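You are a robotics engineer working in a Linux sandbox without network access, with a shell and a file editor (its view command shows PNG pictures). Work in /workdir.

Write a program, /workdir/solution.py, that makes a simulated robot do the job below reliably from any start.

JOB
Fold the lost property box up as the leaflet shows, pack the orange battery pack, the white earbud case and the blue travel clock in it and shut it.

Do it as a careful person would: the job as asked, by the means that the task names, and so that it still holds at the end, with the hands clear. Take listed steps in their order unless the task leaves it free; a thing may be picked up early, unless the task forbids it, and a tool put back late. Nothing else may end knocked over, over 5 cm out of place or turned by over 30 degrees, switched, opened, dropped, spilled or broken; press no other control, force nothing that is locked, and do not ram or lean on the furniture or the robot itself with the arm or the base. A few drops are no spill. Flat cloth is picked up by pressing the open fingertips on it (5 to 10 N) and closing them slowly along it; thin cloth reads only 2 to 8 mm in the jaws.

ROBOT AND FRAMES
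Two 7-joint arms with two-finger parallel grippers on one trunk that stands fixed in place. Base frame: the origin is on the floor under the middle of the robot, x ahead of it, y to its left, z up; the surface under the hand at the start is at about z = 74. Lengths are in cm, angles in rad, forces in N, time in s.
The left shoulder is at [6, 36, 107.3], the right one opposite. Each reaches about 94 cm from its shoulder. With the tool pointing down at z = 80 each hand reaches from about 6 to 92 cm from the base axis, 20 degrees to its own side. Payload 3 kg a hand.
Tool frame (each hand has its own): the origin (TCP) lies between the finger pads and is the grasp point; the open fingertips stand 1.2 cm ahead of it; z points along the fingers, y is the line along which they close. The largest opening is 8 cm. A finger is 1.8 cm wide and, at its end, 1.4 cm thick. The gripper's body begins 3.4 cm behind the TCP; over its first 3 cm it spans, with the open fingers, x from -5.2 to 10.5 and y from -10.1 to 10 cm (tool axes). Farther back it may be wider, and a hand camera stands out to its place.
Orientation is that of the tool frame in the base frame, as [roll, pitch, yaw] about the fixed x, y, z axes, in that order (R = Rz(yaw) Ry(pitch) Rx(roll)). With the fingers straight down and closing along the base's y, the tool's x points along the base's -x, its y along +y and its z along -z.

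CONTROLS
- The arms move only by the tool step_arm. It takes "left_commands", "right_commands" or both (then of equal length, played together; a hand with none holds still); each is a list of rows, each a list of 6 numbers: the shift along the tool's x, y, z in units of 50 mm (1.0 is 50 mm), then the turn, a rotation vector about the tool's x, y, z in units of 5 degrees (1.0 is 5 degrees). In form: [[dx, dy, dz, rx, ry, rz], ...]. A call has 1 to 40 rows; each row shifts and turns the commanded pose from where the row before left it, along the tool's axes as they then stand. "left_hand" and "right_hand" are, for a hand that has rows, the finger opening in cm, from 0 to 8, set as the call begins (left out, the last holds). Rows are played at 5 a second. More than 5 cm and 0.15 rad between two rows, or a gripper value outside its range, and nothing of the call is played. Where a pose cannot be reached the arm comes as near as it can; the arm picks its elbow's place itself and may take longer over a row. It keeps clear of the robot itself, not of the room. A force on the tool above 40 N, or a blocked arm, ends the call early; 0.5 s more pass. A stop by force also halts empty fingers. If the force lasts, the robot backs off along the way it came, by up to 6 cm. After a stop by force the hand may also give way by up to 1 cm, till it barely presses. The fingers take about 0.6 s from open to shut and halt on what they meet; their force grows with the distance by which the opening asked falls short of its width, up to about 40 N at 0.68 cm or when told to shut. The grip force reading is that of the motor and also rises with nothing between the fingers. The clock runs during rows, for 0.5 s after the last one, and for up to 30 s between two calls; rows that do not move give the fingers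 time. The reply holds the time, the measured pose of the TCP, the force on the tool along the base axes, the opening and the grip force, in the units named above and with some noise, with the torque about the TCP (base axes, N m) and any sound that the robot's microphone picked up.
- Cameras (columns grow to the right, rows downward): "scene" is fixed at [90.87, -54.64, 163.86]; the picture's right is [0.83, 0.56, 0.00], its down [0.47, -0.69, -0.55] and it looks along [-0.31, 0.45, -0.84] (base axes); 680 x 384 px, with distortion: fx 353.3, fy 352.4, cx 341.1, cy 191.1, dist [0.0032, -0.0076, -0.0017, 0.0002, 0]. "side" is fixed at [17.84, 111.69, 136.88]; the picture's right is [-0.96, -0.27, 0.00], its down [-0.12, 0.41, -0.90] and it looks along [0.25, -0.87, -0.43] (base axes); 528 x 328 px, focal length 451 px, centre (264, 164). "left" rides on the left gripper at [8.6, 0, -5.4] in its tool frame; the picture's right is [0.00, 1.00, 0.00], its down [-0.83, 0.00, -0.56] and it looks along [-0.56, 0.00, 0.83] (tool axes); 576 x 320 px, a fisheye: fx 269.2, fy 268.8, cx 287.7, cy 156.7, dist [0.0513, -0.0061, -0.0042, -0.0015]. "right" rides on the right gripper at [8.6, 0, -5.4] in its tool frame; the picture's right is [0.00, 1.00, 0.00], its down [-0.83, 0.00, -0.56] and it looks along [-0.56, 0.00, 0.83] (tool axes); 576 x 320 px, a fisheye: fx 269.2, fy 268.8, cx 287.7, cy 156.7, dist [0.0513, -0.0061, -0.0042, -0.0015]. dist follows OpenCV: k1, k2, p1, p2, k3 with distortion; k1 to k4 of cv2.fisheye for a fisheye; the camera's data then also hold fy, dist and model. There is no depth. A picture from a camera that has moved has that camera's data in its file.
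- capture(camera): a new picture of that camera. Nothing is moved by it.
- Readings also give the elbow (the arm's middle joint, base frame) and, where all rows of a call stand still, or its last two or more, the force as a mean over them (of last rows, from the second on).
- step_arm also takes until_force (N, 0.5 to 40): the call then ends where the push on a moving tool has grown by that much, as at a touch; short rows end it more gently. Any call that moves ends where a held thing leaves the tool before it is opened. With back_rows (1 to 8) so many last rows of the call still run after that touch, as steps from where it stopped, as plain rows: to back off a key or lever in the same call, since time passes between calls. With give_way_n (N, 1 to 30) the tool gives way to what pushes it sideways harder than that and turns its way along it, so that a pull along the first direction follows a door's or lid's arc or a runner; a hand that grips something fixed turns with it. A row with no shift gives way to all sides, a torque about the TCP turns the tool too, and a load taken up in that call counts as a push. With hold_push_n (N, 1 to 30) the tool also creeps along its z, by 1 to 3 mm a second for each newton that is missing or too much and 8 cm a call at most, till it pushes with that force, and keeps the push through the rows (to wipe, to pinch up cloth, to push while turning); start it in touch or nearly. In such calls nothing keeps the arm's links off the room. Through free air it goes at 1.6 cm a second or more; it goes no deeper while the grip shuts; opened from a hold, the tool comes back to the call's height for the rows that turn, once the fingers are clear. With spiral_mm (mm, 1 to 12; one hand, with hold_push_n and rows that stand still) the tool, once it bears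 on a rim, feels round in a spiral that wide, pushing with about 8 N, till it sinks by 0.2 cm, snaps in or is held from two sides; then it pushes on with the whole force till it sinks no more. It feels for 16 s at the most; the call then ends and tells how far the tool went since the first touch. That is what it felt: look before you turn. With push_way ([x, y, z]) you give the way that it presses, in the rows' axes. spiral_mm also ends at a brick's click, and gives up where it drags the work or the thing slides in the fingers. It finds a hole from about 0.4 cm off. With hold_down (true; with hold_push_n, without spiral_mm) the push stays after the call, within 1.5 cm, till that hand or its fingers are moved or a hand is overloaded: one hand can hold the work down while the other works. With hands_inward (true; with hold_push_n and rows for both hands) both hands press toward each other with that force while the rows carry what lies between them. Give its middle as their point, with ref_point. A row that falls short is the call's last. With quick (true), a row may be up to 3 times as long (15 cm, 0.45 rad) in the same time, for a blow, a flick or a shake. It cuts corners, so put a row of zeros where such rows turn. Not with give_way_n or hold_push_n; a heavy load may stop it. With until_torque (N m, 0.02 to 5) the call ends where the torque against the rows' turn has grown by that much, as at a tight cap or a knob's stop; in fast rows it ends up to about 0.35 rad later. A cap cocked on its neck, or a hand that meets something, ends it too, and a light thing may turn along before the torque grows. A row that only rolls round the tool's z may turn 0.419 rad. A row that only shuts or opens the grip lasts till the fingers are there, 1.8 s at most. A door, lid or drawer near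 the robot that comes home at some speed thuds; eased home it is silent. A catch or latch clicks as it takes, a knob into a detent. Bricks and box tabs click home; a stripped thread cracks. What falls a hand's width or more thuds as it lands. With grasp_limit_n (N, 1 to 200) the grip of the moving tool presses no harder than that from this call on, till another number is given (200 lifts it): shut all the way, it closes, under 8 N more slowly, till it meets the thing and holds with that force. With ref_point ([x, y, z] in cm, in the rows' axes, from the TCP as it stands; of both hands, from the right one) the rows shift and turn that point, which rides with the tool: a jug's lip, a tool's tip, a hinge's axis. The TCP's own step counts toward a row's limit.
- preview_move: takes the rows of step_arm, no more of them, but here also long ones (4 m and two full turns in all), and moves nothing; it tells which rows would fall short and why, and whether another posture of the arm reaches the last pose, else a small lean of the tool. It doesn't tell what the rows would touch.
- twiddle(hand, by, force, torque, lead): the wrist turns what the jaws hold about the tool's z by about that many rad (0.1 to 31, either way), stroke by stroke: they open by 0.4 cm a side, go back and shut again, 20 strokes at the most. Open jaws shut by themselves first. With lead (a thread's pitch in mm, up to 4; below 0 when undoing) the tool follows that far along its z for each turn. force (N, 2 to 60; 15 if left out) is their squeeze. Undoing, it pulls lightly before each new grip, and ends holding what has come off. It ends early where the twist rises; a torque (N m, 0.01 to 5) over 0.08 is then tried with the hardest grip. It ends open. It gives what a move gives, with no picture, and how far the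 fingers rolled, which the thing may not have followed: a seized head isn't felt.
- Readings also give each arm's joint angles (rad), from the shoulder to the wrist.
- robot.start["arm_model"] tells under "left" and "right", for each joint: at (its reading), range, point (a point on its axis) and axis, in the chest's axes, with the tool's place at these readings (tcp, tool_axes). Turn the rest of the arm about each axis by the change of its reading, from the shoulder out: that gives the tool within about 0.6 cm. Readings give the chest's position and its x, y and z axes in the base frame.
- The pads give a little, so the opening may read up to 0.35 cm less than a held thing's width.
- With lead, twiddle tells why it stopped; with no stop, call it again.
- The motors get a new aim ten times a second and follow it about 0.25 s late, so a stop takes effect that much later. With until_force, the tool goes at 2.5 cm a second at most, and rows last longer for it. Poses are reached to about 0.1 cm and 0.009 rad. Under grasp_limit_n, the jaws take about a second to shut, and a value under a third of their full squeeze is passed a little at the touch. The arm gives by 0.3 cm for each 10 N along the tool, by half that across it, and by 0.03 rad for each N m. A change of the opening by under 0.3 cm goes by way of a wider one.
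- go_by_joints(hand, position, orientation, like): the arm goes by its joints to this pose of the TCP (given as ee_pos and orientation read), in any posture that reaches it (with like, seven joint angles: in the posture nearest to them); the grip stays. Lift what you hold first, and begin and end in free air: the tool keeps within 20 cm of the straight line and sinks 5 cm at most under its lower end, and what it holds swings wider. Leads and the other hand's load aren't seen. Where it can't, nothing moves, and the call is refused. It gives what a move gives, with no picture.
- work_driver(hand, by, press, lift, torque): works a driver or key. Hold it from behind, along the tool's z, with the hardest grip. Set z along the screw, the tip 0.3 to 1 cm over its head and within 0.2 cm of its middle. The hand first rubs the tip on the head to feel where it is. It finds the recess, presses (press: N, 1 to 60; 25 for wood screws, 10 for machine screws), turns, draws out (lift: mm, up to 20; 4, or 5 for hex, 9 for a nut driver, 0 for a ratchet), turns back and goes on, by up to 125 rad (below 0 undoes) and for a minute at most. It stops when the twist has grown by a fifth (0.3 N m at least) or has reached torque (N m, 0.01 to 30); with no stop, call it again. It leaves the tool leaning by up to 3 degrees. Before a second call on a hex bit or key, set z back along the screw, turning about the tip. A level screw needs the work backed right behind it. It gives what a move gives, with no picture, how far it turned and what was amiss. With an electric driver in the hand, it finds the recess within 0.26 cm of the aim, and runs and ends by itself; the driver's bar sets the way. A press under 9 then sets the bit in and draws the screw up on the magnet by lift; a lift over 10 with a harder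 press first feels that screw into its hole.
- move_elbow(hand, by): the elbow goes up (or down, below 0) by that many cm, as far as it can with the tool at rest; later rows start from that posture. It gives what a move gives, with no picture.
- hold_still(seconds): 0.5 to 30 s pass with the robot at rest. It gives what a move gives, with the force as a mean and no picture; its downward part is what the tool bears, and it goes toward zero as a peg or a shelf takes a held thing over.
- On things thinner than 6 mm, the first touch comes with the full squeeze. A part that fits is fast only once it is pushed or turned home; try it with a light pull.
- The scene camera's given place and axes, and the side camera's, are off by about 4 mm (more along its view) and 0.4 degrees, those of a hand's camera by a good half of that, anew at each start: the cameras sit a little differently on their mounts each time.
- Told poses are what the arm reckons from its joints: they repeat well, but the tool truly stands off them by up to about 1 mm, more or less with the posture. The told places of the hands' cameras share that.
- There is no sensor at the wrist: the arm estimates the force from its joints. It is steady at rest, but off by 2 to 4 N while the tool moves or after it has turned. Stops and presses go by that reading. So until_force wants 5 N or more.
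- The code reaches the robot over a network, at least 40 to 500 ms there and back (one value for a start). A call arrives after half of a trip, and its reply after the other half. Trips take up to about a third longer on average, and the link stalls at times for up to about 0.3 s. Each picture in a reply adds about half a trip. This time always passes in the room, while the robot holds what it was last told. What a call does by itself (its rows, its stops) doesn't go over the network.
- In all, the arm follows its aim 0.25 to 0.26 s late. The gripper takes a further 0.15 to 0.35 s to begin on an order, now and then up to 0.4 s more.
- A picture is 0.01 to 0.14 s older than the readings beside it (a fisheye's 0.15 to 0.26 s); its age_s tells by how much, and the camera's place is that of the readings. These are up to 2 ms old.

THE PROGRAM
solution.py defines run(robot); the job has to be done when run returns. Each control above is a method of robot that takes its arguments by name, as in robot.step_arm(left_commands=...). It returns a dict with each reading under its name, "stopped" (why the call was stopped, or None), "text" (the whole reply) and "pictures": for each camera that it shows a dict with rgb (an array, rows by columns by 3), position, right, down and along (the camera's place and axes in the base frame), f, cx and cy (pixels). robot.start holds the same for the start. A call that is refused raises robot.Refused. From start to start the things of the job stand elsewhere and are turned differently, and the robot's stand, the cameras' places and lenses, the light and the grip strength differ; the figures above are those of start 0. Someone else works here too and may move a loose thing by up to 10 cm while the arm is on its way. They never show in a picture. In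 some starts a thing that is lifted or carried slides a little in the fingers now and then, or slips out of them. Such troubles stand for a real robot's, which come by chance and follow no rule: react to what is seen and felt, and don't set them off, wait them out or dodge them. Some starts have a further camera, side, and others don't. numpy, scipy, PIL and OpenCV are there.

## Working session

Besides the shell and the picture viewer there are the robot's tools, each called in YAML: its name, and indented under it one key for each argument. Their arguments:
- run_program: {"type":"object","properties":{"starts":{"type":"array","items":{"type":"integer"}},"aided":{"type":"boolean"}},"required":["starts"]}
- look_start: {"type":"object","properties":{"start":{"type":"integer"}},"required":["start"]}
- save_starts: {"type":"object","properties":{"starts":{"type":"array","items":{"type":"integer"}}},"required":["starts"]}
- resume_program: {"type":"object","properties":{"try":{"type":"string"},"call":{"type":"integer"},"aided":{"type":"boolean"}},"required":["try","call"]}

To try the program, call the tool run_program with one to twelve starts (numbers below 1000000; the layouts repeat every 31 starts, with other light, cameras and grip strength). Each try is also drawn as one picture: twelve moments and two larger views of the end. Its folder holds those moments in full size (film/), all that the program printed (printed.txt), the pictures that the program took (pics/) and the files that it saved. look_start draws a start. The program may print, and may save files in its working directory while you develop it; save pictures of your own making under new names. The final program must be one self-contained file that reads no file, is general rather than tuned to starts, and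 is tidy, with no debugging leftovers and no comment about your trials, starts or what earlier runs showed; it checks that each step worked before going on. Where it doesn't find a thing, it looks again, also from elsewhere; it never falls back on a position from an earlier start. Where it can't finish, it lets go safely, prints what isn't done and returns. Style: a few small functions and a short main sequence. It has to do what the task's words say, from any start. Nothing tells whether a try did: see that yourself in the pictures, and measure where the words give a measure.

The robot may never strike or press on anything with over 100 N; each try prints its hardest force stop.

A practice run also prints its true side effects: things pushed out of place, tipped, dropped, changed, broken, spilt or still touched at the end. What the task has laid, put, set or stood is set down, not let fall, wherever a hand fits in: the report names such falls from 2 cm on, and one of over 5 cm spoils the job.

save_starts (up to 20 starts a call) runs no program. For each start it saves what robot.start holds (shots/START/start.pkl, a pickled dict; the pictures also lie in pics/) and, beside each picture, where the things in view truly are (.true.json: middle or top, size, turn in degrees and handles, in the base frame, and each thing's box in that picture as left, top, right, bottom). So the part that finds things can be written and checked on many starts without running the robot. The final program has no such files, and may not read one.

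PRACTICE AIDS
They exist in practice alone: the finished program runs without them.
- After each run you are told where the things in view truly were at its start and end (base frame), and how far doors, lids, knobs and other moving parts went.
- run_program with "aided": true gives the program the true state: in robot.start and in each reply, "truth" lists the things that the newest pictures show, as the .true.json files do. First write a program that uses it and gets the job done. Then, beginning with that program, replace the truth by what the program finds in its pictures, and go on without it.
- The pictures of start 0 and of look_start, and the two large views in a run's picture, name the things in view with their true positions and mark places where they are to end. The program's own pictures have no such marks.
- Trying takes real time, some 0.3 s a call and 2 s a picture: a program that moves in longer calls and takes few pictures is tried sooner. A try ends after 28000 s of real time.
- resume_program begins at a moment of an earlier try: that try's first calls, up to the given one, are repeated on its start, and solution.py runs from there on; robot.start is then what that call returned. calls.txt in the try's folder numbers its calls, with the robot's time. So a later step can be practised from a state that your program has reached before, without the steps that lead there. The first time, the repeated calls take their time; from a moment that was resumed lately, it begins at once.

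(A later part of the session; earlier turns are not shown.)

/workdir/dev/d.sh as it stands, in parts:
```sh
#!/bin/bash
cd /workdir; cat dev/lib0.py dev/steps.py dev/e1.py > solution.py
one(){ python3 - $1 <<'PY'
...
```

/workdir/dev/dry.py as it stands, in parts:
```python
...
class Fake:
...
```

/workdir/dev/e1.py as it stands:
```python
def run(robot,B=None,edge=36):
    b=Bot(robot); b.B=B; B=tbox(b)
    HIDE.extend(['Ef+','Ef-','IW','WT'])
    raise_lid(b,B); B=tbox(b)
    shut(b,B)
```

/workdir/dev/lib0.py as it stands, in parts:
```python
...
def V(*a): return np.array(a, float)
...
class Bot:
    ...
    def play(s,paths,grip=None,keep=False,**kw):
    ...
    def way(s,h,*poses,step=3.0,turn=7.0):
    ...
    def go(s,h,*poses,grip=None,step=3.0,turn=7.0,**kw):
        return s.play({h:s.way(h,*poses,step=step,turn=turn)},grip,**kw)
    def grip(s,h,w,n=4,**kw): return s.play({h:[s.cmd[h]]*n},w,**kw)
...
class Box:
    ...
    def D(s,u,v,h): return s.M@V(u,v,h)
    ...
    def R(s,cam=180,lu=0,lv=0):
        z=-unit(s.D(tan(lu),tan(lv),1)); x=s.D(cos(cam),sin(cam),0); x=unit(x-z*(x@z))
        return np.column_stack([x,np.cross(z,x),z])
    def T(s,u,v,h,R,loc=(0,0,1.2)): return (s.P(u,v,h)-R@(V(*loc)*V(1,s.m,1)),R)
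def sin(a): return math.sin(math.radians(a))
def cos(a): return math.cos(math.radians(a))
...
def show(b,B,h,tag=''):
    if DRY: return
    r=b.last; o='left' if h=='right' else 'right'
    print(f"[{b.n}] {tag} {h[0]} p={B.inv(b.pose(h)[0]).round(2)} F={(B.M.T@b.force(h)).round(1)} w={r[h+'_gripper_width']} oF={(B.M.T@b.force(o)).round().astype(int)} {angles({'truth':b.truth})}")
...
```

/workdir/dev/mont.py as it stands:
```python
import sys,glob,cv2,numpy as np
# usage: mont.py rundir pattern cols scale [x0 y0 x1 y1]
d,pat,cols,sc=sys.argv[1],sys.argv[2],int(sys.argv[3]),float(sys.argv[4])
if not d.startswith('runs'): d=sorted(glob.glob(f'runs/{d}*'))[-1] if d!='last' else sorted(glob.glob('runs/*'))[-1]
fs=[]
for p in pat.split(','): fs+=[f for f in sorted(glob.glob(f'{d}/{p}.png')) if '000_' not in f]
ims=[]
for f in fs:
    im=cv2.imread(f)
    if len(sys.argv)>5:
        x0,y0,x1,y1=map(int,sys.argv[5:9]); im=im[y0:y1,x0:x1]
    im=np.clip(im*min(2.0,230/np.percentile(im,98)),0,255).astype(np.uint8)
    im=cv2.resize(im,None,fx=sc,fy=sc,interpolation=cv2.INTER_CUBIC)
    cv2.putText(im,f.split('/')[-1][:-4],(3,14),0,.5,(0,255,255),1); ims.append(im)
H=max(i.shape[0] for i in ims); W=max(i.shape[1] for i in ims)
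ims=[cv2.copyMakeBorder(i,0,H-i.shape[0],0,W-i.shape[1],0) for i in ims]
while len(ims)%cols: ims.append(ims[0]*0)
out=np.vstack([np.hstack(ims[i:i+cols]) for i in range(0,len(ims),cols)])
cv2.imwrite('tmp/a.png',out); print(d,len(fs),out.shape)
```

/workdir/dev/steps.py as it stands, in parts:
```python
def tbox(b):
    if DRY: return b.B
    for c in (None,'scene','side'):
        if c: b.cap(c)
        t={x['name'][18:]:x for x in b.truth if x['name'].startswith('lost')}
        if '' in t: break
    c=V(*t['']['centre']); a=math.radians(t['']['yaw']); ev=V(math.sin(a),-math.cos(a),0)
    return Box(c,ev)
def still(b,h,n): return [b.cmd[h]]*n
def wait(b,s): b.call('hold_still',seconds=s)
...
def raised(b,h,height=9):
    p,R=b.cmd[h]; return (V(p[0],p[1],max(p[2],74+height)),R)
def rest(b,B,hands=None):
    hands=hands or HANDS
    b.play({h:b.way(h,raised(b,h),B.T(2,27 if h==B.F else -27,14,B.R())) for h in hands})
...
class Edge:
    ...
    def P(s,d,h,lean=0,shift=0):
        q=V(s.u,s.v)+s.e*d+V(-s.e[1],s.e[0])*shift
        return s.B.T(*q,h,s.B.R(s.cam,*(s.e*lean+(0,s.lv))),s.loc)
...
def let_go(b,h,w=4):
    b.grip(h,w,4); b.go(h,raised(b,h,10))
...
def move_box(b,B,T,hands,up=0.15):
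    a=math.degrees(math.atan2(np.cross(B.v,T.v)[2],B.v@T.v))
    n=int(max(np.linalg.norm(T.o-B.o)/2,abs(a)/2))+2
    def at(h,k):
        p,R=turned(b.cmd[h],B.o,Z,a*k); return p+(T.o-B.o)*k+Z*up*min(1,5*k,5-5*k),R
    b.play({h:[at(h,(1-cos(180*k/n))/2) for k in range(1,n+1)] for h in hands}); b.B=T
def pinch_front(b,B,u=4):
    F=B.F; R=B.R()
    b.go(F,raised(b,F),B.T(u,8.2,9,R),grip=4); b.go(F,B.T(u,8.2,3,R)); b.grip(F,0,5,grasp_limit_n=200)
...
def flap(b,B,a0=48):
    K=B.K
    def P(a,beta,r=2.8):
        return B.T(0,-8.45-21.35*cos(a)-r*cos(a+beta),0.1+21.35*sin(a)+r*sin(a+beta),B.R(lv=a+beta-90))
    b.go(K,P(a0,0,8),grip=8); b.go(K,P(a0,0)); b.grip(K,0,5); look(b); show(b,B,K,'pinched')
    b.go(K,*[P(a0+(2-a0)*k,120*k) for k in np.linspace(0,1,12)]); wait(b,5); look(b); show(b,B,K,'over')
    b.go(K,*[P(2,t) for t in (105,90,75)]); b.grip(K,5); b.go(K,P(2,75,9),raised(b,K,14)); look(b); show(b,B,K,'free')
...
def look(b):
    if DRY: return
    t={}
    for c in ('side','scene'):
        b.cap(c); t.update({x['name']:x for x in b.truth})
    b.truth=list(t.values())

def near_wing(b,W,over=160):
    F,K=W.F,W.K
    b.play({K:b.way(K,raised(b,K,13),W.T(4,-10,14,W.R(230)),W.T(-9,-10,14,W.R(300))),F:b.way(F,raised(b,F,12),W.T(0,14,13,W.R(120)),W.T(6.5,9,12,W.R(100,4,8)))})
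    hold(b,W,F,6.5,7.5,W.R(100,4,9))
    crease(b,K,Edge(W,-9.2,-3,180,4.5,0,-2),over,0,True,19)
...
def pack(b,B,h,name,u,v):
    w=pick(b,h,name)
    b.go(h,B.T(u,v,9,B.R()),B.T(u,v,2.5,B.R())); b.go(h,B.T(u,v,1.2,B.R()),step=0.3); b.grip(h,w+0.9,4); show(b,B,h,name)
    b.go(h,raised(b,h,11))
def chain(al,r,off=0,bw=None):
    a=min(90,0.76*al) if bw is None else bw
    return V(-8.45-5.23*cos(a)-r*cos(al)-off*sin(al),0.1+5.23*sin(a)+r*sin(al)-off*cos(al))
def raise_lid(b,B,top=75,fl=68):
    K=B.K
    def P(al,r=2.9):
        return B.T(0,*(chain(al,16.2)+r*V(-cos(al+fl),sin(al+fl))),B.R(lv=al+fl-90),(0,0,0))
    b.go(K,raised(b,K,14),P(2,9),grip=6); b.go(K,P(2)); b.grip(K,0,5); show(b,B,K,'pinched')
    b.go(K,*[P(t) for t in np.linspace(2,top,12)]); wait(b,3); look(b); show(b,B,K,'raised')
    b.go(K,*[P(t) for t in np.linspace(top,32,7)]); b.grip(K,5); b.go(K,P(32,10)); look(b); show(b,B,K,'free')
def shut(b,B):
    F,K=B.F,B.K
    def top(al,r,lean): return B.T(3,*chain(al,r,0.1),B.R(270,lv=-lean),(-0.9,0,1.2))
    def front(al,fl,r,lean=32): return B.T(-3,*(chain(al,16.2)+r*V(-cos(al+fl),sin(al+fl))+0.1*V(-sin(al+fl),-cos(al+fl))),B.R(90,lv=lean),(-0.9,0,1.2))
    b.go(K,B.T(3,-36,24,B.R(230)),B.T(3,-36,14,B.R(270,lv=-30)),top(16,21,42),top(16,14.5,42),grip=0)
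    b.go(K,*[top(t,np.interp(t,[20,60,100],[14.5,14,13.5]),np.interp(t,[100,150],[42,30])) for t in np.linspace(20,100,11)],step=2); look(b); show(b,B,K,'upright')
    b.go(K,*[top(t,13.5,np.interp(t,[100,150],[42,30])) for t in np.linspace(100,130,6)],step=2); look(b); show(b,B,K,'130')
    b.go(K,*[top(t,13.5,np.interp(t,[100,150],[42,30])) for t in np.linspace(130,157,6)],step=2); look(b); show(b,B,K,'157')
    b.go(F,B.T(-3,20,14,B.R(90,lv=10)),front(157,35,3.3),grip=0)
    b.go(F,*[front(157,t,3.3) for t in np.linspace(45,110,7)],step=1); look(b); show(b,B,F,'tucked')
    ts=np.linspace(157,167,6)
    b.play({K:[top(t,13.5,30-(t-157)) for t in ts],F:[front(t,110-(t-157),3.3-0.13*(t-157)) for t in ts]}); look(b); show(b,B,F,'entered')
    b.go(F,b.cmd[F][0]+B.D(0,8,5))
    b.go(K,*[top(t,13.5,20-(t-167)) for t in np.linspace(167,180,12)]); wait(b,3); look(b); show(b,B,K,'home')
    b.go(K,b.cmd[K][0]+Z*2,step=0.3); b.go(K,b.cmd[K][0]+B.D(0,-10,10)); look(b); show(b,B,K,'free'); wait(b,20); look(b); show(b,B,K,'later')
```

```bash
cd /workdir; python3 - <<'E'
s=open('dev/steps.py').read()
s=s.replace("B.R(270,lv=-lean),(-0.9,0,1.2))\n    def front(al,fl,r,lean=32): return B.T(-3,","B.R(270,np.interp(al,[130,157,167,175],[0,6,6,0]),-lean),(-0.9,0,1.2))\n    def front(al,fl,r,lean=36): return B.T(-4,")
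s=s.replace("B.R(90,lv=lean),(-0.9","B.R(90,-8,lean),(-0.9").replace("[42,30]","[42,33]").replace("top(t,13.5,30-(t-157))","top(t,13.5,33-0.5*(t-157))").replace("top(t,13.5,20-(t-167))","top(t,13.5,28-2*(t-167))")
s=s.replace("b.go(F,B.T(-3,20,14,B.R(90,lv=10)),","b.go(F,B.T(-4,24,14,B.R(90,lv=20)),B.T(-4,18,12,B.R(90,-8,36)),")
s=s.replace("    b.go(K,raised(b,K,14),P(2,9),grip=6)","    b.go(B.F,raised(b,B.F,14),B.T(0,36,16,B.R(150)))\n    b.go(K,raised(b,K,14),P(2,9),grip=6)")
open('dev/steps.py','w').write(s)
E
cat dev/lib0.py dev/steps.py dev/e1.py > solution.py
python3 - <<'PY'
import sys; sys.path.insert(0,'dev'); sys.path.insert(0,'.')
import dry, solution as S
S.DRY=True
for edge in (35,53):
    print('edge',edge); S.run(dry.Fake(edge),S.Box((edge+14,8),S.Y),edge)
PY
```

```text
edge 35
DRY[16] run:313 shut:303 links=2.44(6, (2, 2))/7
DRY[17] run:313 shut:305 links=1.47(5, (2, 2))/6
edge 53
```

resume_program:
  try: "028_start0"
  call: 221
  aided: true

```text
start 0: the program ran to its end; ended at 664 s after 43 calls; force stops 0; side effects: none; picture: runs/029_start0/film.png
truly, at the start (base frame, cm): lost property box middle [49.7, 7.9, 74.1], turned -168.0 degrees; orange battery pack middle [46.3, -35.9, 75.0], turned 118.0 degrees; lost property box inside top [49.7, 7.7, 74.2], turned -168.0 degrees; white earbud case middle [62.0, -49.9, 75.1], turned -145.0 degrees; blue travel clock middle [64.1, 34.8, 74.9], turned 67.0 degrees; lost property box front wall middle [47.4, 18.7, 74.1], turned to -0.0 degrees (shut 90.0, open 0.0); lost property box wall top middle [46.8, 21.5, 74.1], turned to -0.0 degrees (shut 90.0, open 0.0); lost property box inner wall middle [46.2, 24.2, 74.1], turned to -0.0 degrees (shut 90.0, open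 0.0); lost property box left front ear middle [59.3, 21.3, 74.1], turned to -0.0 degrees (shut 90.0, open 0.0); lost property box right front ear middle [35.5, 16.2, 74.1], turned to -0.0 degrees (shut 90.0, open 0.0); lost property box left side middle [61.6, 10.4, 74.1], turned to 0.0 degrees (shut 90.0, open 0.0); lost property box right side middle [37.8, 5.3, 74.1], turned to 0.0 degrees (shut 90.0, open 0.0); lost property box lid flap middle [56.4, -23.5, 74.1], turned to 0.0 degrees (shut 90.0, open 0.0); lost property box back wall middle [52.0, -3.0, 74.1], turned to -0.0 degrees (shut 90.0, open 0.0); lost property box left back ear middle [63.9, -0.3, 74.1], turned to 0.0 degrees (shut 90.0, open 0.0); lost property box right back ear middle [40.1, -5.5, 74.1], turned to 0.0 degrees (shut 90.0, open 0.0)
truly, at the end (base frame, cm): lost property box middle [45.5, 42.3, 74.1], turned -171.0 degrees; orange battery pack middle [43.8, -38.0, 75.0], turned 133.0 degrees; lost property box inside top [45.5, 42.1, 74.2], turned -171.0 degrees; white earbud case middle [49.5, 44.4, 75.3], turned -171.0 degrees; blue travel clock middle [40.6, 42.9, 75.1], turned 8.0 degrees; lost property box lid middle [48.9, 21.0, 76.3], turned to 5.0 degrees (shut 90.0, open 0.0); lost property box right lid wing middle [39.9, 19.6, 78.4], turned to 94.1 degrees (shut 90.0, open 0.0); lost property box back wall middle [47.3, 31.3, 74.4], turned to 6.3 degrees (shut 90.0, open 0.0); lost property box lid flap middle [50.2, 12.8, 80.0], turned to 69.1 degrees (shut 90.0, open 0.0); lost property box right back ear middle [40.0, 33.2, 76.7], turned to 92.7 degrees (shut 90.0, open 0.0); lost property box left lid wing middle [57.9, 22.4, 78.4], turned to 94.2 degrees (shut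 90.0, open 0.0); lost property box left back ear middle [53.5, 35.3, 76.7], turned to 91.1 degrees (shut 90.0, open 0.0); lost property box right side middle [36.0, 40.8, 76.7], turned to 89.9 degrees (shut 90.0, open 0.0); lost property box left side middle [55.0, 43.8, 76.7], turned to 89.8 degrees (shut 90.0, open 0.0); lost property box wall top middle [44.2, 50.4, 79.3], turned to 84.2 degrees (shut 90.0, open 0.0); lost property box inner wall middle [44.3, 50.1, 76.8], turned to 95.0 degrees (shut 90.0, open 0.0)
truly, parts that move: lost property box front wall turns from 90 (shut) to 0 (open) degrees: -0 at the start, -0 to 89.7 on the way, 89.5 at the end; lost property box wall top turns from 90 (shut) to 0 (open) degrees: -0 at the start, -0 to 84.3 on the way, 84.2 at the end; lost property box inner wall turns from 90 (shut) to 0 (open) degrees: -0 at the start, -0 to 96.4 on the way, 95 at the end; lost property box left front ear turns from 90 (shut) to 0 (open) degrees: -0 at the start, -0 to -0 on the way, -0 at the end; lost property box right front ear turns from 90 (shut) to 0 (open) degrees: -0 at the start, -0 to -0 on the way, -0 at the end; lost property box left side turns from 90 (shut) to 0 (open) degrees: 0 at the start, 0 to 89.9 on the way, 89.8 at the end; lost property box right side turns from 90 (shut) to 0 (open) degrees: 0 at the start, 0 to 90 on the way, 89.9 at the end; lost property box lid flap turns from 90 (shut) to 0 (open) degrees: 0 at the start, 0 to 85.6 on the way, 69.1 at the end
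[4] pinched r p=[ -0.03 -30.92   3.61] F=[ 0.6 -1.2  0.7] w=0.15 oF=[ 0  1 -1] Eb+=91 Eb-=93 FL=66 FW=90 LID=3 S-=90 W+=94 W-=94 box=50.2,7.8,-180
[8] raised r p=[  0.04 -13.14  21.83] F=[3.3 0.2 0.5] w=0.15 oF=[ 0  1 -3] BW=58 Eb+=91 Eb-=93 FL=69 LID=16 S+=90 S-=90 W+=94 W-=94 box=50.2,8.4,180
[13] free r p=[  0.08 -25.16  20.6 ] F=[ 2.2 -0.  -1.2] w=4.98 oF=[ 0  2 -2] BW=3 Eb+=91 Eb-=93 FL=67 FW=90 LID=5 S-=90 W+=94 W-=94 box=50.2,7.7,180
[18] upright r p=[ 2.99 -8.92 18.72] F=[2.7 0.5 3.5] w=0.0 oF=[ 0  3 -2] BW=39 Eb+=91 Eb-=93 FL=84 FW=90 LID=14 S+=90 W+=94 W-=94 box=49.1,20.3,-177
[21] 130 r p=[ 2.97 -1.24 16.22] F=[ 4.7 -0.8  2.8] w=0.0 oF=[ 0  2 -2] BW=29 Eb+=91 FL=85 FW=90 LID=12 S+=90 S-=90 W+=94 W-=94 box=47.6,31.1,-173
[24] 157 r p=[ 3.02  2.47 11.21] F=[ 3.7 -1.6  3.9] w=0.0 oF=[ 0  2 -1] BW=14 Eb+=91 FL=85 FW=90 LID=8 S+=90 S-=90 W+=94 W-=94 box=46.3,38.6,-172
[28] tucked l p=[-4.04  8.14  8.8 ] F=[ 2.1  3.7 -2.7] w=0.0 oF=[ 2 -1  3] BW=14 Eb+=91 Eb-=93 FL=81 LID=8 S+=90 S-=90 W+=94 W-=94 box=46.2,38.9,-171
[31] entered l p=[-4.1   9.05  7.45] F=[ 1.9  2.4 -2.1] w=0.0 oF=[1 1 5] BW=9 Eb+=91 Eb-=93 FL=80 LID=7 S+=90 S-=90 W+=94 W-=94 box=45.8,40.8,-171
[36] home r p=[3.04 4.1  6.58] F=[0.3 0.3 2.4] w=0.0 oF=[ 0  3 -3] BW=2 Eb+=91 Eb-=93 FL=79 LID=5 S+=90 S-=90 W+=94 W-=94 box=45.5,42.3,-171
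[40] free r p=[ 3.   -5.92 18.63] F=[ 0.8 -0.7  1.1] w=0.0 oF=[ 1  3 -2] BW=6 Eb+=91 Eb-=93 FL=69 LID=5 S+=90 S-=90 W+=94 W-=94 box=45.5,42.3,-171
[43] later r p=[ 2.99 -5.9  18.6 ] F=[-0.3 -1.8  2.7] w=0.0 oF=[ 1  3 -3] BW=6 Eb+=91 Eb-=93 FL=69 LID=5 S+=90 S-=90 W+=94 W-=94 box=45.5,42.3,-171
```

```bash
cd /workdir; python3 dev/mont.py last 'pics/*_scene' 5 1.0 200 40 520 300
```

```text
runs/029_start0 11 (780, 1600, 3)
```

View /workdir/tmp/a.png

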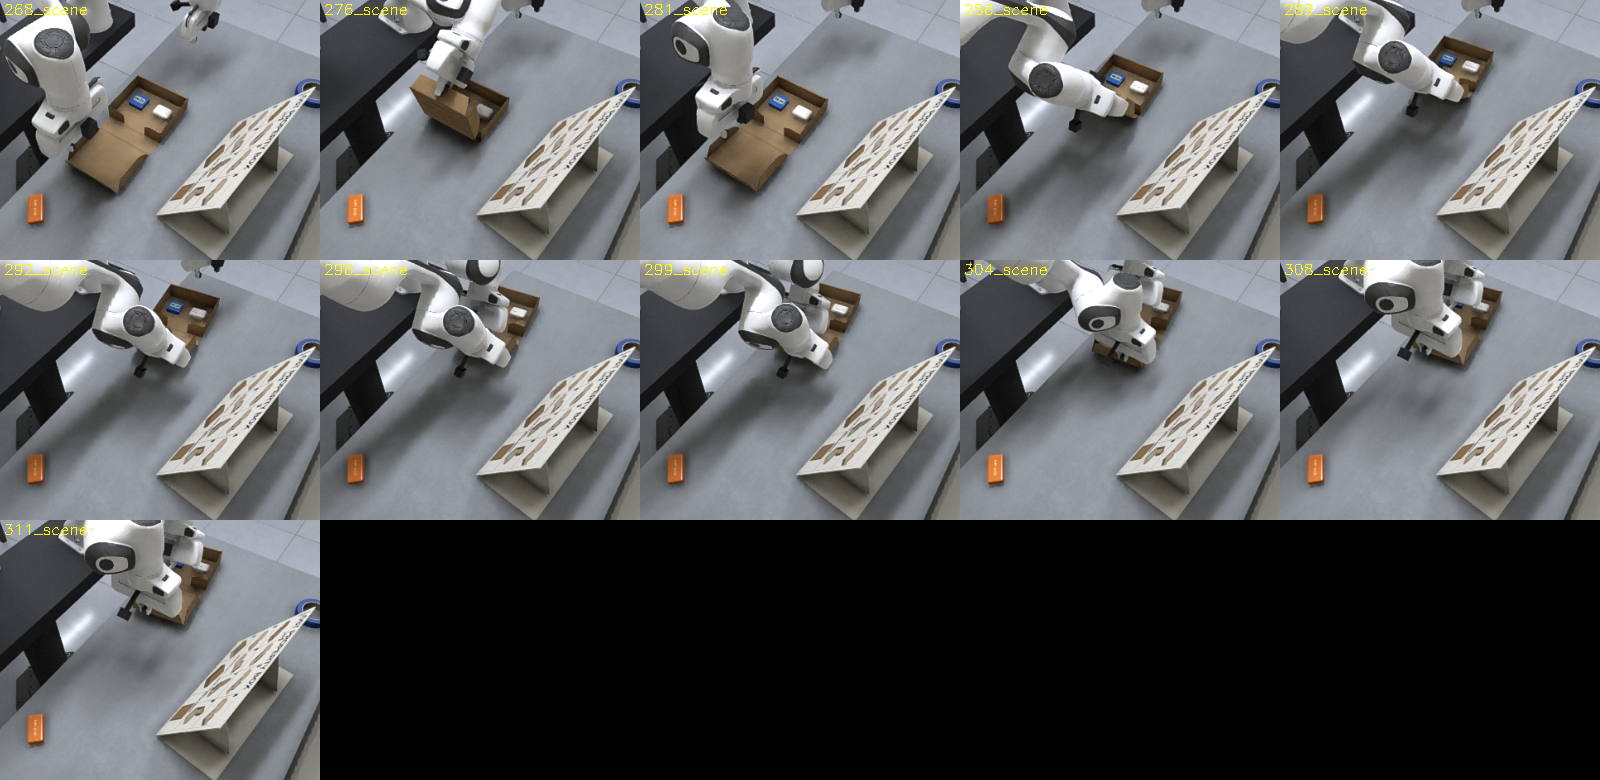

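```bash
cd /workdir
python3 - <<'E'
s=open('dev/steps.py').read()
i=s.index('def raise_lid')
s=s[:i]+'''def shut(b,B,up=72):
    F,K=B.F,B.K
    def pinch(al,r=2.9):
        fl=np.interp(al,[2,30],[88,68])
        return B.T(0,*(chain(al,16.2)+r*V(-cos(al+fl),sin(al+fl))),B.R(lv=al+fl-90),(0,0,0))
    def top(al,r,off=0.1):
        return B.T(np.interp(al,[130,157],[0,3]),*chain(al,r,off),B.R(270,np.interp(al,[130,157,167,175],[0,6,6,0]),-np.interp(al,[100,150,167,180],[42,33,28,2])),(-0.9,0,1.2))
    def front(al,fl,r,lean=36): return B.T(-4,*(chain(al,16.2)+r*V(-cos(al+fl),sin(al+fl))+0.1*V(-sin(al+fl),-cos(al+fl))),B.R(90,-8,lean),(-0.9,0,1.2))
    b.go(K,raised(b,K,14),B.T(0,-60,18,B.R(230,lv=-10)),grip=0)
    b.go(F,raised(b,F,14),pinch(2,12),grip=8); b.go(F,pinch(2)); b.grip(F,0,5); show(b,B,F,'pinched')
    b.go(F,*[pinch(t) for t in np.linspace(2,up,12)]); look(b); show(b,B,F,'raised')
    b.go(K,top(up,13,12),top(up,13,0.3))
    b.grip(F,3); b.go(F,pinch(up,10)); look(b); show(b,B,F,'handed')
    block=lambda d: B.T(0,8.65+d,4.2,B.R(90,lv=30),(-0.9,0,1.2))
    b.go(F,B.T(0,14,22,B.R(135,lv=30)),B.T(0,14,12,B.R(90,lv=30)),block(3),block(0),grip=7)
    b.go(K,*[top(t,13) for t in np.linspace(up,100,5)],step=2); look(b); show(b,B,K,'upright')
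    b.go(K,*[top(t,13) for t in np.linspace(100,135,6)],step=2); look(b); show(b,B,K,'135')
    b.go(F,block(5)); b.go(F,B.T(-4,18,10,B.R(90,-8,36)),grip=0)
    b.go(K,*[top(t,13) for t in np.linspace(135,157,6)],step=2); look(b); show(b,B,K,'157')
    b.go(F,front(157,35,3.3),*[front(157,t,3.3) for t in np.linspace(45,110,7)],step=1); look(b); show(b,B,F,'tucked')
    ts=np.linspace(157,167,6)
    b.play({K:[top(t,13) for t in ts],F:[front(t,110-(t-157),3.3-0.13*(t-157)) for t in ts]}); look(b); show(b,B,F,'entered')
    b.go(F,b.cmd[F][0]+B.D(0,12,6))
    b.go(K,*[top(t,13) for t in np.linspace(167,180,12)]); wait(b,3); look(b); show(b,B,K,'home')
    b.go(K,b.cmd[K][0]+Z*2,step=0.3); b.go(K,b.cmd[K][0]+B.D(0,-25,10)); look(b); show(b,B,K,'free'); wait(b,20); look(b); show(b,B,K,'later')
'''
open('dev/steps.py','w').write(s)
open('dev/e1.py','w').write('''def run(robot,B=None,edge=36):
    b=Bot(robot); b.B=B; B=tbox(b)
    HIDE.extend(['Ef+','Ef-','FW','IW','WT'])
    if not DRY:
        W=Box(B.P(0,-23.45,0),B.v)
        near_wing(b,W)
        b.play({B.K:b.way(B.K,raised(b,B.K,14),W.T(-5,-14,15,W.R(270)),W.T(0,-20,15,W.R())),B.F:b.way(B.F,raised(b,B.F,12),W.T(0,25,13,W.R()))})
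        B=tbox(b)
        T=Box((edge+14,16*B.m),Y*B.m)
        pinch_front(b,B); move_box(b,B,T,[B.F]); let_go(b,B.F); rest(b,B,[B.F]); B=tbox(b)
        pack(b,B,'left','blue travel clock',4.6,1.7); rest(b,B,[B.F])
        pack(b,B,'right','white earbud case',-4.4,1.9)
        pack(b,B,'right','orange battery pack',0,-3.6)
    shut(b,tbox(b))
''')
E
cat dev/lib0.py dev/steps.py dev/e1.py > solution.py
python3 - <<'PY'
import sys; sys.path.insert(0,'dev'); sys.path.insert(0,'.')
import dry, solution as S
S.DRY=True
for edge in (35,53):
    print('edge',edge); S.run(dry.Fake(edge),S.Box((min(edge+14,64.5),16 if edge<40 else 18),S.Y),edge)
PY
```

```text
edge 35
DRY[6] run:324 shut:297 clear=0.66(18,)/19
DRY[7] shut:298 grip:68 clear=-0.84(0,)/4
DRY[8] run:324 shut:298 clear=1.03(0,)/5
edge 53
DRY[6] run:324 shut:297 clear=0.66(18,)/19
DRY[7] shut:298 grip:68 clear=-0.84(0,)/4
DRY[8] run:324 shut:298 clear=1.03(0,)/5
DRY[18] run:324 shut:309 reach=15.29('right', 10)/12 lim=-0.29('right', 8, 'q4=0.21')/12
DRY[20] run:324 shut:310 reach=16.47('right', 6)/7 lim=-0.29('right', 0, 'q4=0.21')/7
DRY[21] run:324 shut:310 reach=34.94('right', 10)/11 lim=-0.40('right', 2, 'q4=0.10')/11
```

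```bash
cd /workdir; python3 - <<'E'
s=open('dev/steps.py').read()
s=s.replace("b.go(K,top(up,13,12),top(up,13,0.3))","b.go(K,top(up,10,12),top(up,10,0.3))")
s=s.replace("[top(t,13) for t in np.linspace(up,100,5)]","[top(t,10+2*(t-up)/(100-up)) for t in np.linspace(up,100,5)]")
s=s.replace("[top(t,13) for t in np.linspace(100,135,6)]","[top(t,12+(t-100)/35) for t in np.linspace(100,135,6)]")
s=s.replace("[42,33,28,2]","[42,33,28,16]").replace("[0,6,6,0]),-np","[0,6,6,-4]),-np").replace("np.interp(al,[130,157],[0,3])","np.interp(al,[130,157],[0,2])")
s=s.replace("return B.T(-4,*(chain","return B.T(-5,*(chain").replace("B.T(-4,18,10,","B.T(-5,18,10,")
open('dev/steps.py','w').write(s)
E
cat dev/lib0.py dev/steps.py dev/e1.py > solution.py
python3 - <<'PY'
import sys; sys.path.insert(0,'dev'); sys.path.insert(0,'.')
import dry, solution as S
S.DRY=True
for edge in (35,53):
    print('edge',edge); S.run(dry.Fake(edge),S.Box((min(edge+14,64.5),16 if edge<40 else 18),S.Y),edge)
PY
```

```text
edge 35
DRY[6] run:324 shut:297 clear=-0.16(19,)/20
DRY[7] shut:298 grip:68 clear=-0.15(0,)/4
DRY[8] run:324 shut:298 clear=1.73(0,)/5
edge 53
DRY[6] run:324 shut:297 clear=-0.16(19,)/20
DRY[7] shut:298 grip:68 clear=-0.15(0,)/4
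```

resume_program:
  try: "027_start0"
  call: 171
  aided: true

```text
start 0: the program ran to its end; ended at 651 s after 87 calls; force stops 1, the hardest at 47 N; side effects: none; picture: runs/030_start0/film.png
truly, at the start (base frame, cm): lost property box middle [49.7, 7.9, 74.1], turned -168.0 degrees; orange battery pack middle [46.3, -35.9, 75.0], turned 118.0 degrees; lost property box inside top [49.7, 7.7, 74.2], turned -168.0 degrees; white earbud case middle [62.0, -49.9, 75.1], turned -145.0 degrees; blue travel clock middle [64.1, 34.8, 74.9], turned 67.0 degrees; lost property box front wall middle [47.4, 18.7, 74.1], turned to -0.0 degrees (shut 90.0, open 0.0); lost property box wall top middle [46.8, 21.5, 74.1], turned to -0.0 degrees (shut 90.0, open 0.0); lost property box inner wall middle [46.2, 24.2, 74.1], turned to -0.0 degrees (shut 90.0, open 0.0); lost property box left front ear middle [59.3, 21.3, 74.1], turned to -0.0 degrees (shut 90.0, open 0.0); lost property box right front ear middle [35.5, 16.2, 74.1], turned to -0.0 degrees (shut 90.0, open 0.0); lost property box left side middle [61.6, 10.4, 74.1], turned to 0.0 degrees (shut 90.0, open 0.0); lost property box right side middle [37.8, 5.3, 74.1], turned to 0.0 degrees (shut 90.0, open 0.0); lost property box lid flap middle [56.4, -23.5, 74.1], turned to 0.0 degrees (shut 90.0, open 0.0); lost property box back wall middle [52.0, -3.0, 74.1], turned to -0.0 degrees (shut 90.0, open 0.0); lost property box left back ear middle [63.9, -0.3, 74.1], turned to 0.0 degrees (shut 90.0, open 0.0); lost property box right back ear middle [40.1, -5.5, 74.1], turned to 0.0 degrees (shut 90.0, open 0.0)
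truly, at the end (base frame, cm): lost property box middle [50.2, 16.1, 74.1], turned -178.0 degrees; lost property box inside top [50.2, 16.0, 74.2], turned -178.0 degrees; lost property box lid flap middle [49.9, 23.5, 81.4], turned to 91.3 degrees (shut 90.0, open 0.0); lost property box front wall middle [49.9, 24.6, 76.7], turned to 89.5 degrees (shut 90.0, open 0.0); lost property box right lid wing middle [41.1, 15.8, 79.6], turned to 94.3 degrees (shut 90.0, open 0.0); lost property box lid middle [50.2, 15.2, 81.4], turned to 78.0 degrees (shut 90.0, open 0.0); lost property box back wall middle [50.5, 7.5, 76.7], turned to 86.6 degrees (shut 90.0, open 0.0); lost property box right side middle [40.6, 15.8, 76.7], turned to 89.9 degrees (shut 90.0, open 0.0); lost property box left back ear middle [57.3, 8.1, 76.7], turned to 89.4 degrees (shut 90.0, open 0.0); lost property box right back ear middle [43.7, 7.7, 76.7], turned to 89.4 degrees (shut 90.0, open 0.0); lost property box left lid wing middle [59.3, 16.4, 79.5], turned to 94.1 degrees (shut 90.0, open 0.0); lost property box left side middle [59.8, 16.5, 76.7], turned to 89.8 degrees (shut 90.0, open 0.0); box leaflet middle [83.6, -1.4, 87.3], turned -96.0 degrees
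truly, parts that move: lost property box front wall turns from 90 (shut) to 0 (open) degrees: -0 at the start, -0 to 89.8 on the way, 89.5 at the end; lost property box wall top turns from 90 (shut) to 0 (open) degrees: -0 at the start, -0 to 97.1 on the way, 97 at the end; lost property box inner wall turns from 90 (shut) to 0 (open) degrees: -0 at the start, -0 to 96 on the way, 94.4 at the end; lost property box left front ear turns from 90 (shut) to 0 (open) degrees: -0 at the start, -0 to -0 on the way, -0 at the end; lost property box right front ear turns from 90 (shut) to 0 (open) degrees: -0 at the start, -0 to -0 on the way, -0 at the end; lost property box left side turns from 90 (shut) to 0 (open) degrees: 0 at the start, 0 to 89.9 on the way, 89.8 at the end; lost property box right side turns from 90 (shut) to 0 (open) degrees: 0 at the start, 0 to 90 on the way, 89.9 at the end; lost property box lid flap turns from 90 (shut) to 0 (open) degrees: 0 at the start, 0 to 98.9 on the way, 91.3 at the end
w=0.0 oF=[-4  3 25] Eb+=91 Eb-=93 FL=68 S+=90 S-=90 W+=94 W-=161 box=46.6,21.9,-180
[9]    free r p=[-13.33  -3.    10.16] F=[ 0.8 -0.5  3. ] w=0.0 oF=[-4  3 25] Eb+=91 Eb-=93 FL=68 S+=90 S-=90 W+=94 W-=94 box=46.6,21.9,-180
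[25] blue travel clock l p=[4.65 1.73 2.44] F=[-1.8  0.3 -1. ] w=6.0 oF=[ 3  1 -1] Eb+=91 Eb-=93 FL=68 LID=3 S+=90 S-=90 W-=94 box=50.0,15.9,180
[35] white earbud case r p=[-4.39  1.93  2.37] F=[ 0.6 -1.2 -0.2] w=5.22 oF=[-1  1 -2] Eb+=91 Eb-=93 LID=3 S+=90 S-=90 W+=94 W-=94 box=50.0,15.9,180
[44] orange battery pack r p=[ 0.   -3.66  2.56] F=[ 0.3 -0.8 -0.9] w=5.04 oF=[-1  2 -1] Eb+=91 Eb-=93 LID=3 S+=90 S-=90 W+=94 W-=94 box=50.0,15.9,180
[49] pinched l p=[ -0.02 -29.88   3.64] F=[-1.2  0.7 -1. ] w=0.15 oF=[3 1 2] Eb+=91 Eb-=93 FL=87 LID=3 S+=90 S-=90 W+=94 W-=94 box=50.0,15.9,-180
[52] raised l p=[  0.07 -14.27  21.67] F=[-2.3  2.1 -3.9] w=0.15 oF=[0 1 0] BW=55 Eb+=91 Eb-=93 FL=68 LID=17 S+=90 S-=90 W+=94 W-=94 box=50.0,15.8,-180
[57] handed l p=[ 0.01 -8.76 26.21] F=[-0.8  5.  -2.8] w=2.97 oF=[3 2 5] BW=55 Eb+=91 Eb-=93 FL=68 LID=17 S+=90 S-=90 W+=94 W-=94 box=50.0,15.8,-180
[61] upright r p=[ 0.   -9.2  17.34] F=[0.9 0.8 4.4] w=0.0 oF=[ 3  2 -2] BW=81 Eb+=91 Eb-=93 FL=68 LID=17 S+=90 S-=90 W+=94 W-=94 box=50.1,15.8,-180
[64] 135 r p=[ 0.35 -0.84 15.01] F=[1.3 0.7 3.7] w=0.0 oF=[ 3  3 -2] BW=90 Eb+=91 Eb-=93 FL=68 LID=44 S+=90 S-=90 W+=94 W-=94 box=50.0,15.9,-180
[69] 157 r p=[ 2.08  2.07 11.07] F=[1.8 0.2 3.1] w=0.0 oF=[ 1  4 -3] BW=90 Eb+=91 Eb-=93 FL=68 LID=68 S+=90 S-=90 W+=94 W-=94 box=50.1,15.9,-180
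[72] tucked l p=[-5.08  8.22  8.82] F=[ 0.1  4.3 -2.9] w=0.0 oF=[1 0 4] BW=86 Eb+=91 Eb-=91 FL=98 LID=73 S+=90 S-=90 W+=94 W-=94 box=50.1,15.8,-179
  !![73] heard: click, click
[75] entered l p=[-5.07  9.    7.45] F=[ 0.9  3.3 -1.5] w=0.0 oF=[-1 -5 23] BW=90 Eb+=91 Eb-=91 FL=96 LID=74 S+=90 S-=90 W+=94 W-=94 box=50.1,15.7,-179
  !![77] stopped in row 3 (right hand): the force on the tool passed its limit at 47 N (the readings are from after the stop); the commanded pose is now the measured one
[80] home r p=[ 2.2   2.97 10.02] F=[1.3 0.7 6.1] w=0.0 oF=[ 2  3 -2] BW=87 Eb+=89 Eb-=89 FL=91 LID=78 S+=90 S-=90 W+=94 W-=94 box=50.2,16.1,-178
[84] free r p=[  2.2  -22.05  21.94] F=[1.6 0.6 4. ] w=0.0 oF=[ 2  3 -2] BW=87 Eb+=89 Eb-=89 FL=91 LID=78 S+=90 S-=90 W+=94 W-=94 box=50.2,16.1,-178
[87] later r p=[  2.2  -22.02  21.93] F=[1.4 0.6 2.7] w=0.0 oF=[ 2  3 -2] BW=87 Eb+=89 Eb-=89 FL=91 LID=78 S+=90 S-=90 W+=94 W-=94 box=50.2,16.1,-178
```

```bash
cd /workdir; ls runs/030_start0/pics | grep png | tail -22 | tr '\n' ' '; grep -n "" runs/030_start0/calls.txt | tail -42 | cut -d: -f2 | tr '\n' ';'; python3 - <<'E'
import cv2,glob,numpy as np
fs=sorted(glob.glob('runs/030_start0/pics/*.png'))
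sel=[f for f in fs if 'side' in f][-6:]; sel2=[f for f in fs if 'scene' in f][-6:]
def c(f,x0,y0):
    im=cv2.imread(f)[y0:y0+130,x0:x0+160]; im=np.clip(im*1.7,0,255).astype(np.uint8)
    im=cv2.resize(im,None,fx=3,fy=3,interpolation=cv2.INTER_CUBIC); cv2.putText(im,f[-13:],(3,14),0,.5,(0,255,255),1); return im
a=[c(f,190,120) for f in (sel[1],sel[2],sel[5])]; b=[c(f,290,70) for f in (sel2[1],sel2[2],sel2[5])]
cv2.imwrite('tmp/a.png',np.vstack([np.hstack(a),np.hstack(b)]))
E
```

```text
243_scene.png 252_scene.png 267_side.png 268_scene.png 272_side.png 273_scene.png 276_side.png 277_scene.png 279_side.png 280_scene.png 284_side.png 285_scene.png 287_side.png 288_scene.png 290_side.png 291_scene.png 295_side.png 296_scene.png 299_side.png 300_scene.png 302_side.png 303_scene.png 217 564.6 s step_arm;218 569.9 s step_arm;219 571.8 s step_arm;220 574.0 s step_arm;221 581.5 s step_arm;222 581.6 s capture;223 581.8 s capture;224 586.6 s step_arm;225 588.6 s step_arm;226 590.3 s step_arm;227 590.4 s capture;228 590.6 s capture;229 597.0 s step_arm;230 600.0 s step_arm;231 600.2 s capture;232 600.4 s capture;233 604.4 s step_arm;234 604.5 s capture;235 604.8 s capture;236 606.3 s step_arm;237 608.0 s step_arm;238 609.9 s step_arm;239 610.0 s capture;240 610.3 s capture;241 614.0 s step_arm;242 614.2 s capture;243 614.4 s capture;244 616.3 s step_arm;245 616.5 s capture;246 616.7 s capture;247 618.9 s step_arm;248 620.0 s step_arm;249 623.6 s hold_still;250 623.8 s capture;251 624.0 s capture;252 626.1 s step_arm;253 629.0 s step_arm;254 629.1 s capture;255 629.4 s capture;256 650.1 s hold_still;257 650.3 s capture;258 650.5 s capture;
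```

View /workdir/tmp/a.png

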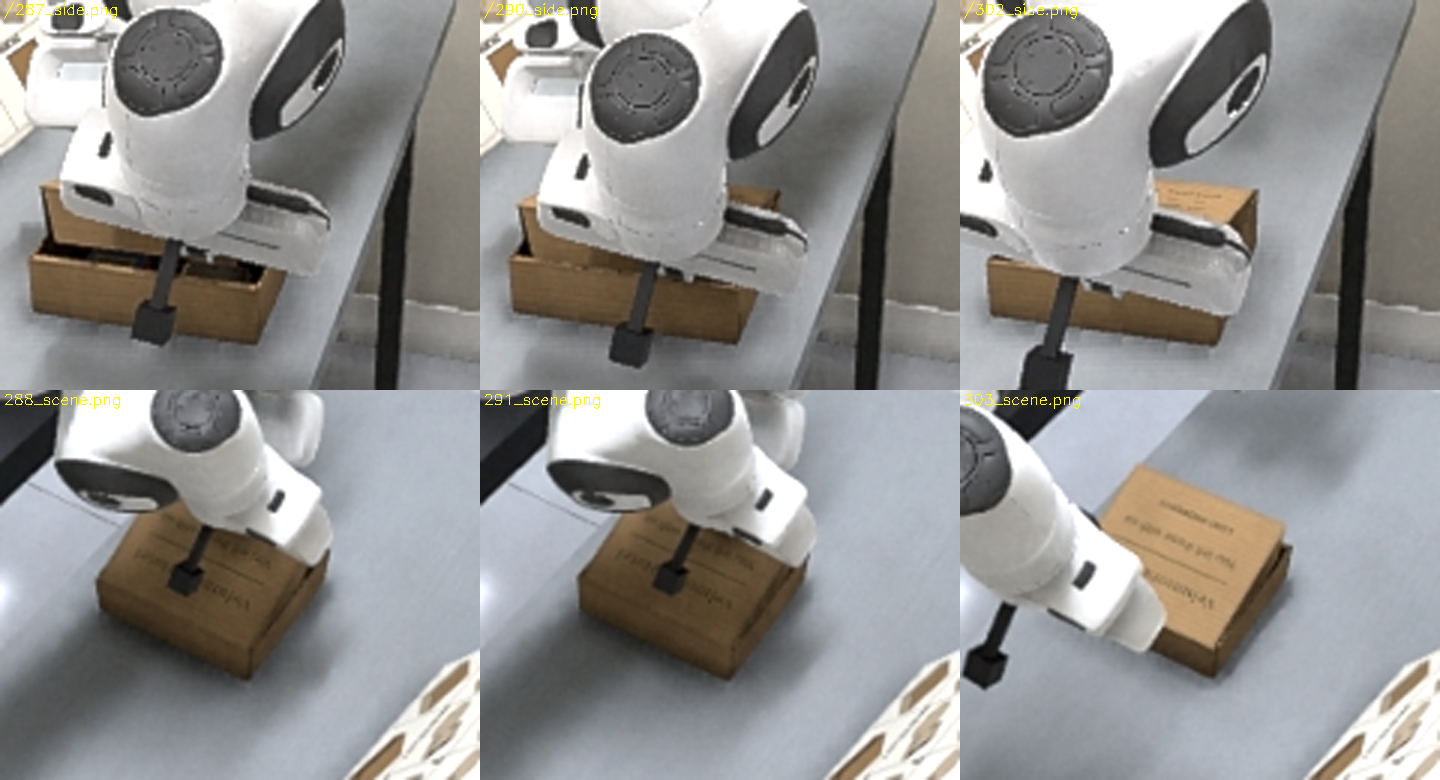

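```bash
cd /workdir
cat > dev/e1.py <<'E'
def run(robot,B=None,edge=36):
    b=Bot(robot); b.B=B; B=tbox(b); F,K=B.F,B.K
    HIDE.extend(['Ef+','Ef-','S+','S-'])
    def top(al,r,off=0.1):
        return B.T(np.interp(al,[130,157],[0,2]),*chain(al,r,off),B.R(270,np.interp(al,[130,157,167,175],[0,6,6,-4]),-np.interp(al,[100,150,167,180],[42,33,28,16])),(-0.9,0,1.2))
    def tip(v,h): return B.T(-5,v,h,B.R(90,-8,36),(-0.9,0,1.2))
    b.go(F,tip(11,9.8),tip(9,9.2),tip(7.5,8.6),tip(6.2,8.4),step=0.7); look(b); show(b,B,F,'tucked')
    ts=np.linspace(157,168,8)
    b.play({K:[top(t,13) for t in ts],F:[tip(np.interp(t,[157,164,168],[6.2,6.6,7.1]),np.interp(t,[157,164,168],[8.4,7.3,7.0])) for t in ts]}); look(b); show(b,B,F,'entered')
    b.go(F,b.cmd[F][0]+B.D(0,12,6)); look(b); show(b,B,K,'F gone')
    b.go(K,*[top(t,13) for t in np.linspace(168,176,8)]); look(b); show(b,B,K,'176')
    b.go(K,b.cmd[K][0]+Z*2,step=0.3); b.go(K,b.cmd[K][0]+B.D(0,-25,10)); wait(b,5); look(b); show(b,B,K,'free')
    R=B.R(90)
    b.go(F,B.T(0,14,13,R),B.T(0,6.3,10,R),B.T(0,6.3,7.5,R))
    b.go(F,B.T(0,6.3,5.0,R),step=0.12,until_force=8); look(b); show(b,B,F,'touch')
    b.play({F:still(b,F,15)},hold_push_n=12); look(b); show(b,B,F,'home')
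    b.go(F,b.cmd[F][0]+Z*2,step=0.3); b.go(F,B.T(0,30,20,R)); look(b); show(b,B,K,'free'); wait(b,30); wait(b,30); look(b); show(b,B,K,'later')
E
cat dev/lib0.py dev/steps.py dev/e1.py > solution.py
```

```text
(no output)
```

resume_program:
  try: "030_start0"
  call: 240
  aided: true

```text
start 0: the program ran to its end; ended at 715 s after 32 calls; force stops 0; side effects: lost clock was dropped, not set down; blue travel clock was let fall 6 cm into its place; picture: runs/031_start0/film.png
truly, at the start (base frame, cm): lost property box middle [49.7, 7.9, 74.1], turned -168.0 degrees; orange battery pack middle [46.3, -35.9, 75.0], turned 118.0 degrees; lost property box inside top [49.7, 7.7, 74.2], turned -168.0 degrees; white earbud case middle [62.0, -49.9, 75.1], turned -145.0 degrees; blue travel clock middle [64.1, 34.8, 74.9], turned 67.0 degrees; lost property box front wall middle [47.4, 18.7, 74.1], turned to -0.0 degrees (shut 90.0, open 0.0); lost property box wall top middle [46.8, 21.5, 74.1], turned to -0.0 degrees (shut 90.0, open 0.0); lost property box inner wall middle [46.2, 24.2, 74.1], turned to -0.0 degrees (shut 90.0, open 0.0); lost property box left front ear middle [59.3, 21.3, 74.1], turned to -0.0 degrees (shut 90.0, open 0.0); lost property box right front ear middle [35.5, 16.2, 74.1], turned to -0.0 degrees (shut 90.0, open 0.0); lost property box left side middle [61.6, 10.4, 74.1], turned to 0.0 degrees (shut 90.0, open 0.0); lost property box right side middle [37.8, 5.3, 74.1], turned to 0.0 degrees (shut 90.0, open 0.0); lost property box lid flap middle [56.4, -23.5, 74.1], turned to 0.0 degrees (shut 90.0, open 0.0); lost property box back wall middle [52.0, -3.0, 74.1], turned to -0.0 degrees (shut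 90.0, open 0.0); lost property box left back ear middle [63.9, -0.3, 74.1], turned to 0.0 degrees (shut 90.0, open 0.0); lost property box right back ear middle [40.1, -5.5, 74.1], turned to 0.0 degrees (shut 90.0, open 0.0)
truly, at the end (base frame, cm): lost property box middle [50.6, 15.8, 74.1], turned -173.0 degrees; lost property box inside top [50.6, 15.7, 74.2], turned -173.0 degrees; blue travel clock middle [67.2, 32.2, 74.9], turned 119.0 degrees; lost property box back wall middle [51.7, 7.3, 76.7], turned to 87.8 degrees (shut 90.0, open 0.0); lost property box right back ear middle [44.8, 6.8, 76.7], turned to 89.5 degrees (shut 90.0, open 0.0); lost property box left back ear middle [58.4, 8.5, 76.7], turned to 89.5 degrees (shut 90.0, open 0.0); lost property box lid middle [50.7, 15.3, 79.0], turned to 94.3 degrees (shut 90.0, open 0.0); lost property box wall top middle [49.6, 24.0, 79.3], turned to 85.0 degrees (shut 90.0, open 0.0); lost property box right lid wing middle [41.6, 14.5, 76.9], turned to 94.1 degrees (shut 90.0, open 0.0); lost property box right side middle [41.1, 14.7, 76.7], turned to 89.9 degrees (shut 90.0, open 0.0); lost property box left lid wing middle [59.7, 16.7, 76.9], turned to 94.0 degrees (shut 90.0, open 0.0); lost property box front wall middle [49.6, 24.3, 76.7], turned to 89.5 degrees (shut 90.0, open 0.0); lost property box inner wall middle [49.7, 23.7, 76.8], turned to 94.2 degrees (shut 90.0, open 0.0); lost property box left side middle [60.2, 17.0, 76.7], turned to 89.8 degrees (shut 90.0, open 0.0); lost property box lid flap middle [49.7, 23.4, 76.5], turned to 85.6 degrees (shut 90.0, open 0.0); box leaflet middle [83.6, -1.4, 87.3], turned -96.0 degrees
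truly, parts that move: lost property box front wall turns from 90 (shut) to 0 (open) degrees: -0 at the start, -0 to 89.9 on the way, 89.5 at the end; lost property box wall top turns from 90 (shut) to 0 (open) degrees: -0 at the start, -0 to 85 on the way, 85 at the end; lost property box inner wall turns from 90 (shut) to 0 (open) degrees: -0 at the start, -0 to 96 on the way, 94.2 at the end; lost property box left front ear turns from 90 (shut) to 0 (open) degrees: -0 at the start, -0 to -0 on the way, -0 at the end; lost property box right front ear turns from 90 (shut) to 0 (open) degrees: -0 at the start, -0 to -0 on the way, -0 at the end; lost property box left side turns from 90 (shut) to 0 (open) degrees: 0 at the start, 0 to 89.9 on the way, 89.8 at the end; lost property box right side turns from 90 (shut) to 0 (open) degrees: 0 at the start, 0 to 90 on the way, 89.9 at the end; lost property box lid flap turns from 90 (shut) to 0 (open) degrees: 0 at the start, 0 to 110.4 on the way, 85.6 at the end
[3] tucked l p=[-5.1   7.66  8.86] F=[ 0.5  4.7 -3.4] w=0.0 oF=[ 4 -2  3] BW=90 Eb+=91 Eb-=93 FL=110 FW=90 LID=68 W+=94 W-=94 WT=85 box=50.3,15.8,-177
[6] entered l p=[-4.98  8.48  7.48] F=[ 1.5  3.8 -2.5] w=0.0 oF=[ 3 -2  3] BW=90 Eb+=91 Eb-=93 FL=95 FW=90 LID=81 W+=94 W-=94 WT=85 box=50.6,15.8,-173
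[9] F gone r p=[2.08 2.91 8.87] F=[ 1.6 -0.5  3.9] w=0.0 oF=[ 2  3 -2] BW=88 Eb+=91 Eb-=93 FL=94 FW=90 LID=82 W+=94 W-=94 WT=85 box=50.6,15.8,-173
[12] 176 r p=[2.   3.27 7.1 ] F=[ 1.4 -1.1  4. ] w=0.0 oF=[ 2  3 -1] BW=88 Eb+=90 Eb-=90 FL=88 FW=90 LID=92 W+=94 W-=94 WT=85 box=50.6,15.8,-173
[17] free r p=[  2.05 -21.72  19.12] F=[1.2 0.8 3.8] w=0.0 oF=[ 2  4 -2] BW=88 Eb+=90 Eb-=90 FL=88 FW=90 IW=94 LID=92 W+=94 W-=94 WT=85 box=50.6,15.8,-173
[21] touch l p=[0.03 6.31 6.16] F=[0.6 0.1 0.4] w=0.0 oF=[ 3 -1  3] BW=88 Eb+=90 Eb-=90 FL=86 FW=90 IW=94 LID=94 W+=94 W-=94 WT=85 box=50.6,15.8,-173
[24] home l p=[0.07 6.29 6.03] F=[-2.7  2.3 11.8] w=0.0 oF=[2 0 2] BW=88 Eb+=90 Eb-=90 FL=86 FW=90 IW=94 LID=94 W+=94 W-=94 WT=85 box=50.6,15.8,-173
[28] free r p=[  2.03 -21.74  19.14] F=[ 2.1 -0.4  3.4] w=0.0 oF=[1 1 1] BW=88 Eb+=90 Eb-=90 FL=86 FW=90 IW=94 LID=94 W+=94 W-=94 WT=85 box=50.6,15.8,-173
[32] later r p=[  2.03 -21.74  19.14] F=[ 0.9 -0.7  2.2] w=0.0 oF=[1 1 0] BW=88 Eb+=90 Eb-=90 FL=86 FW=90 IW=94 LID=94 W+=94 W-=94 WT=85 box=50.6,15.8,-173
```

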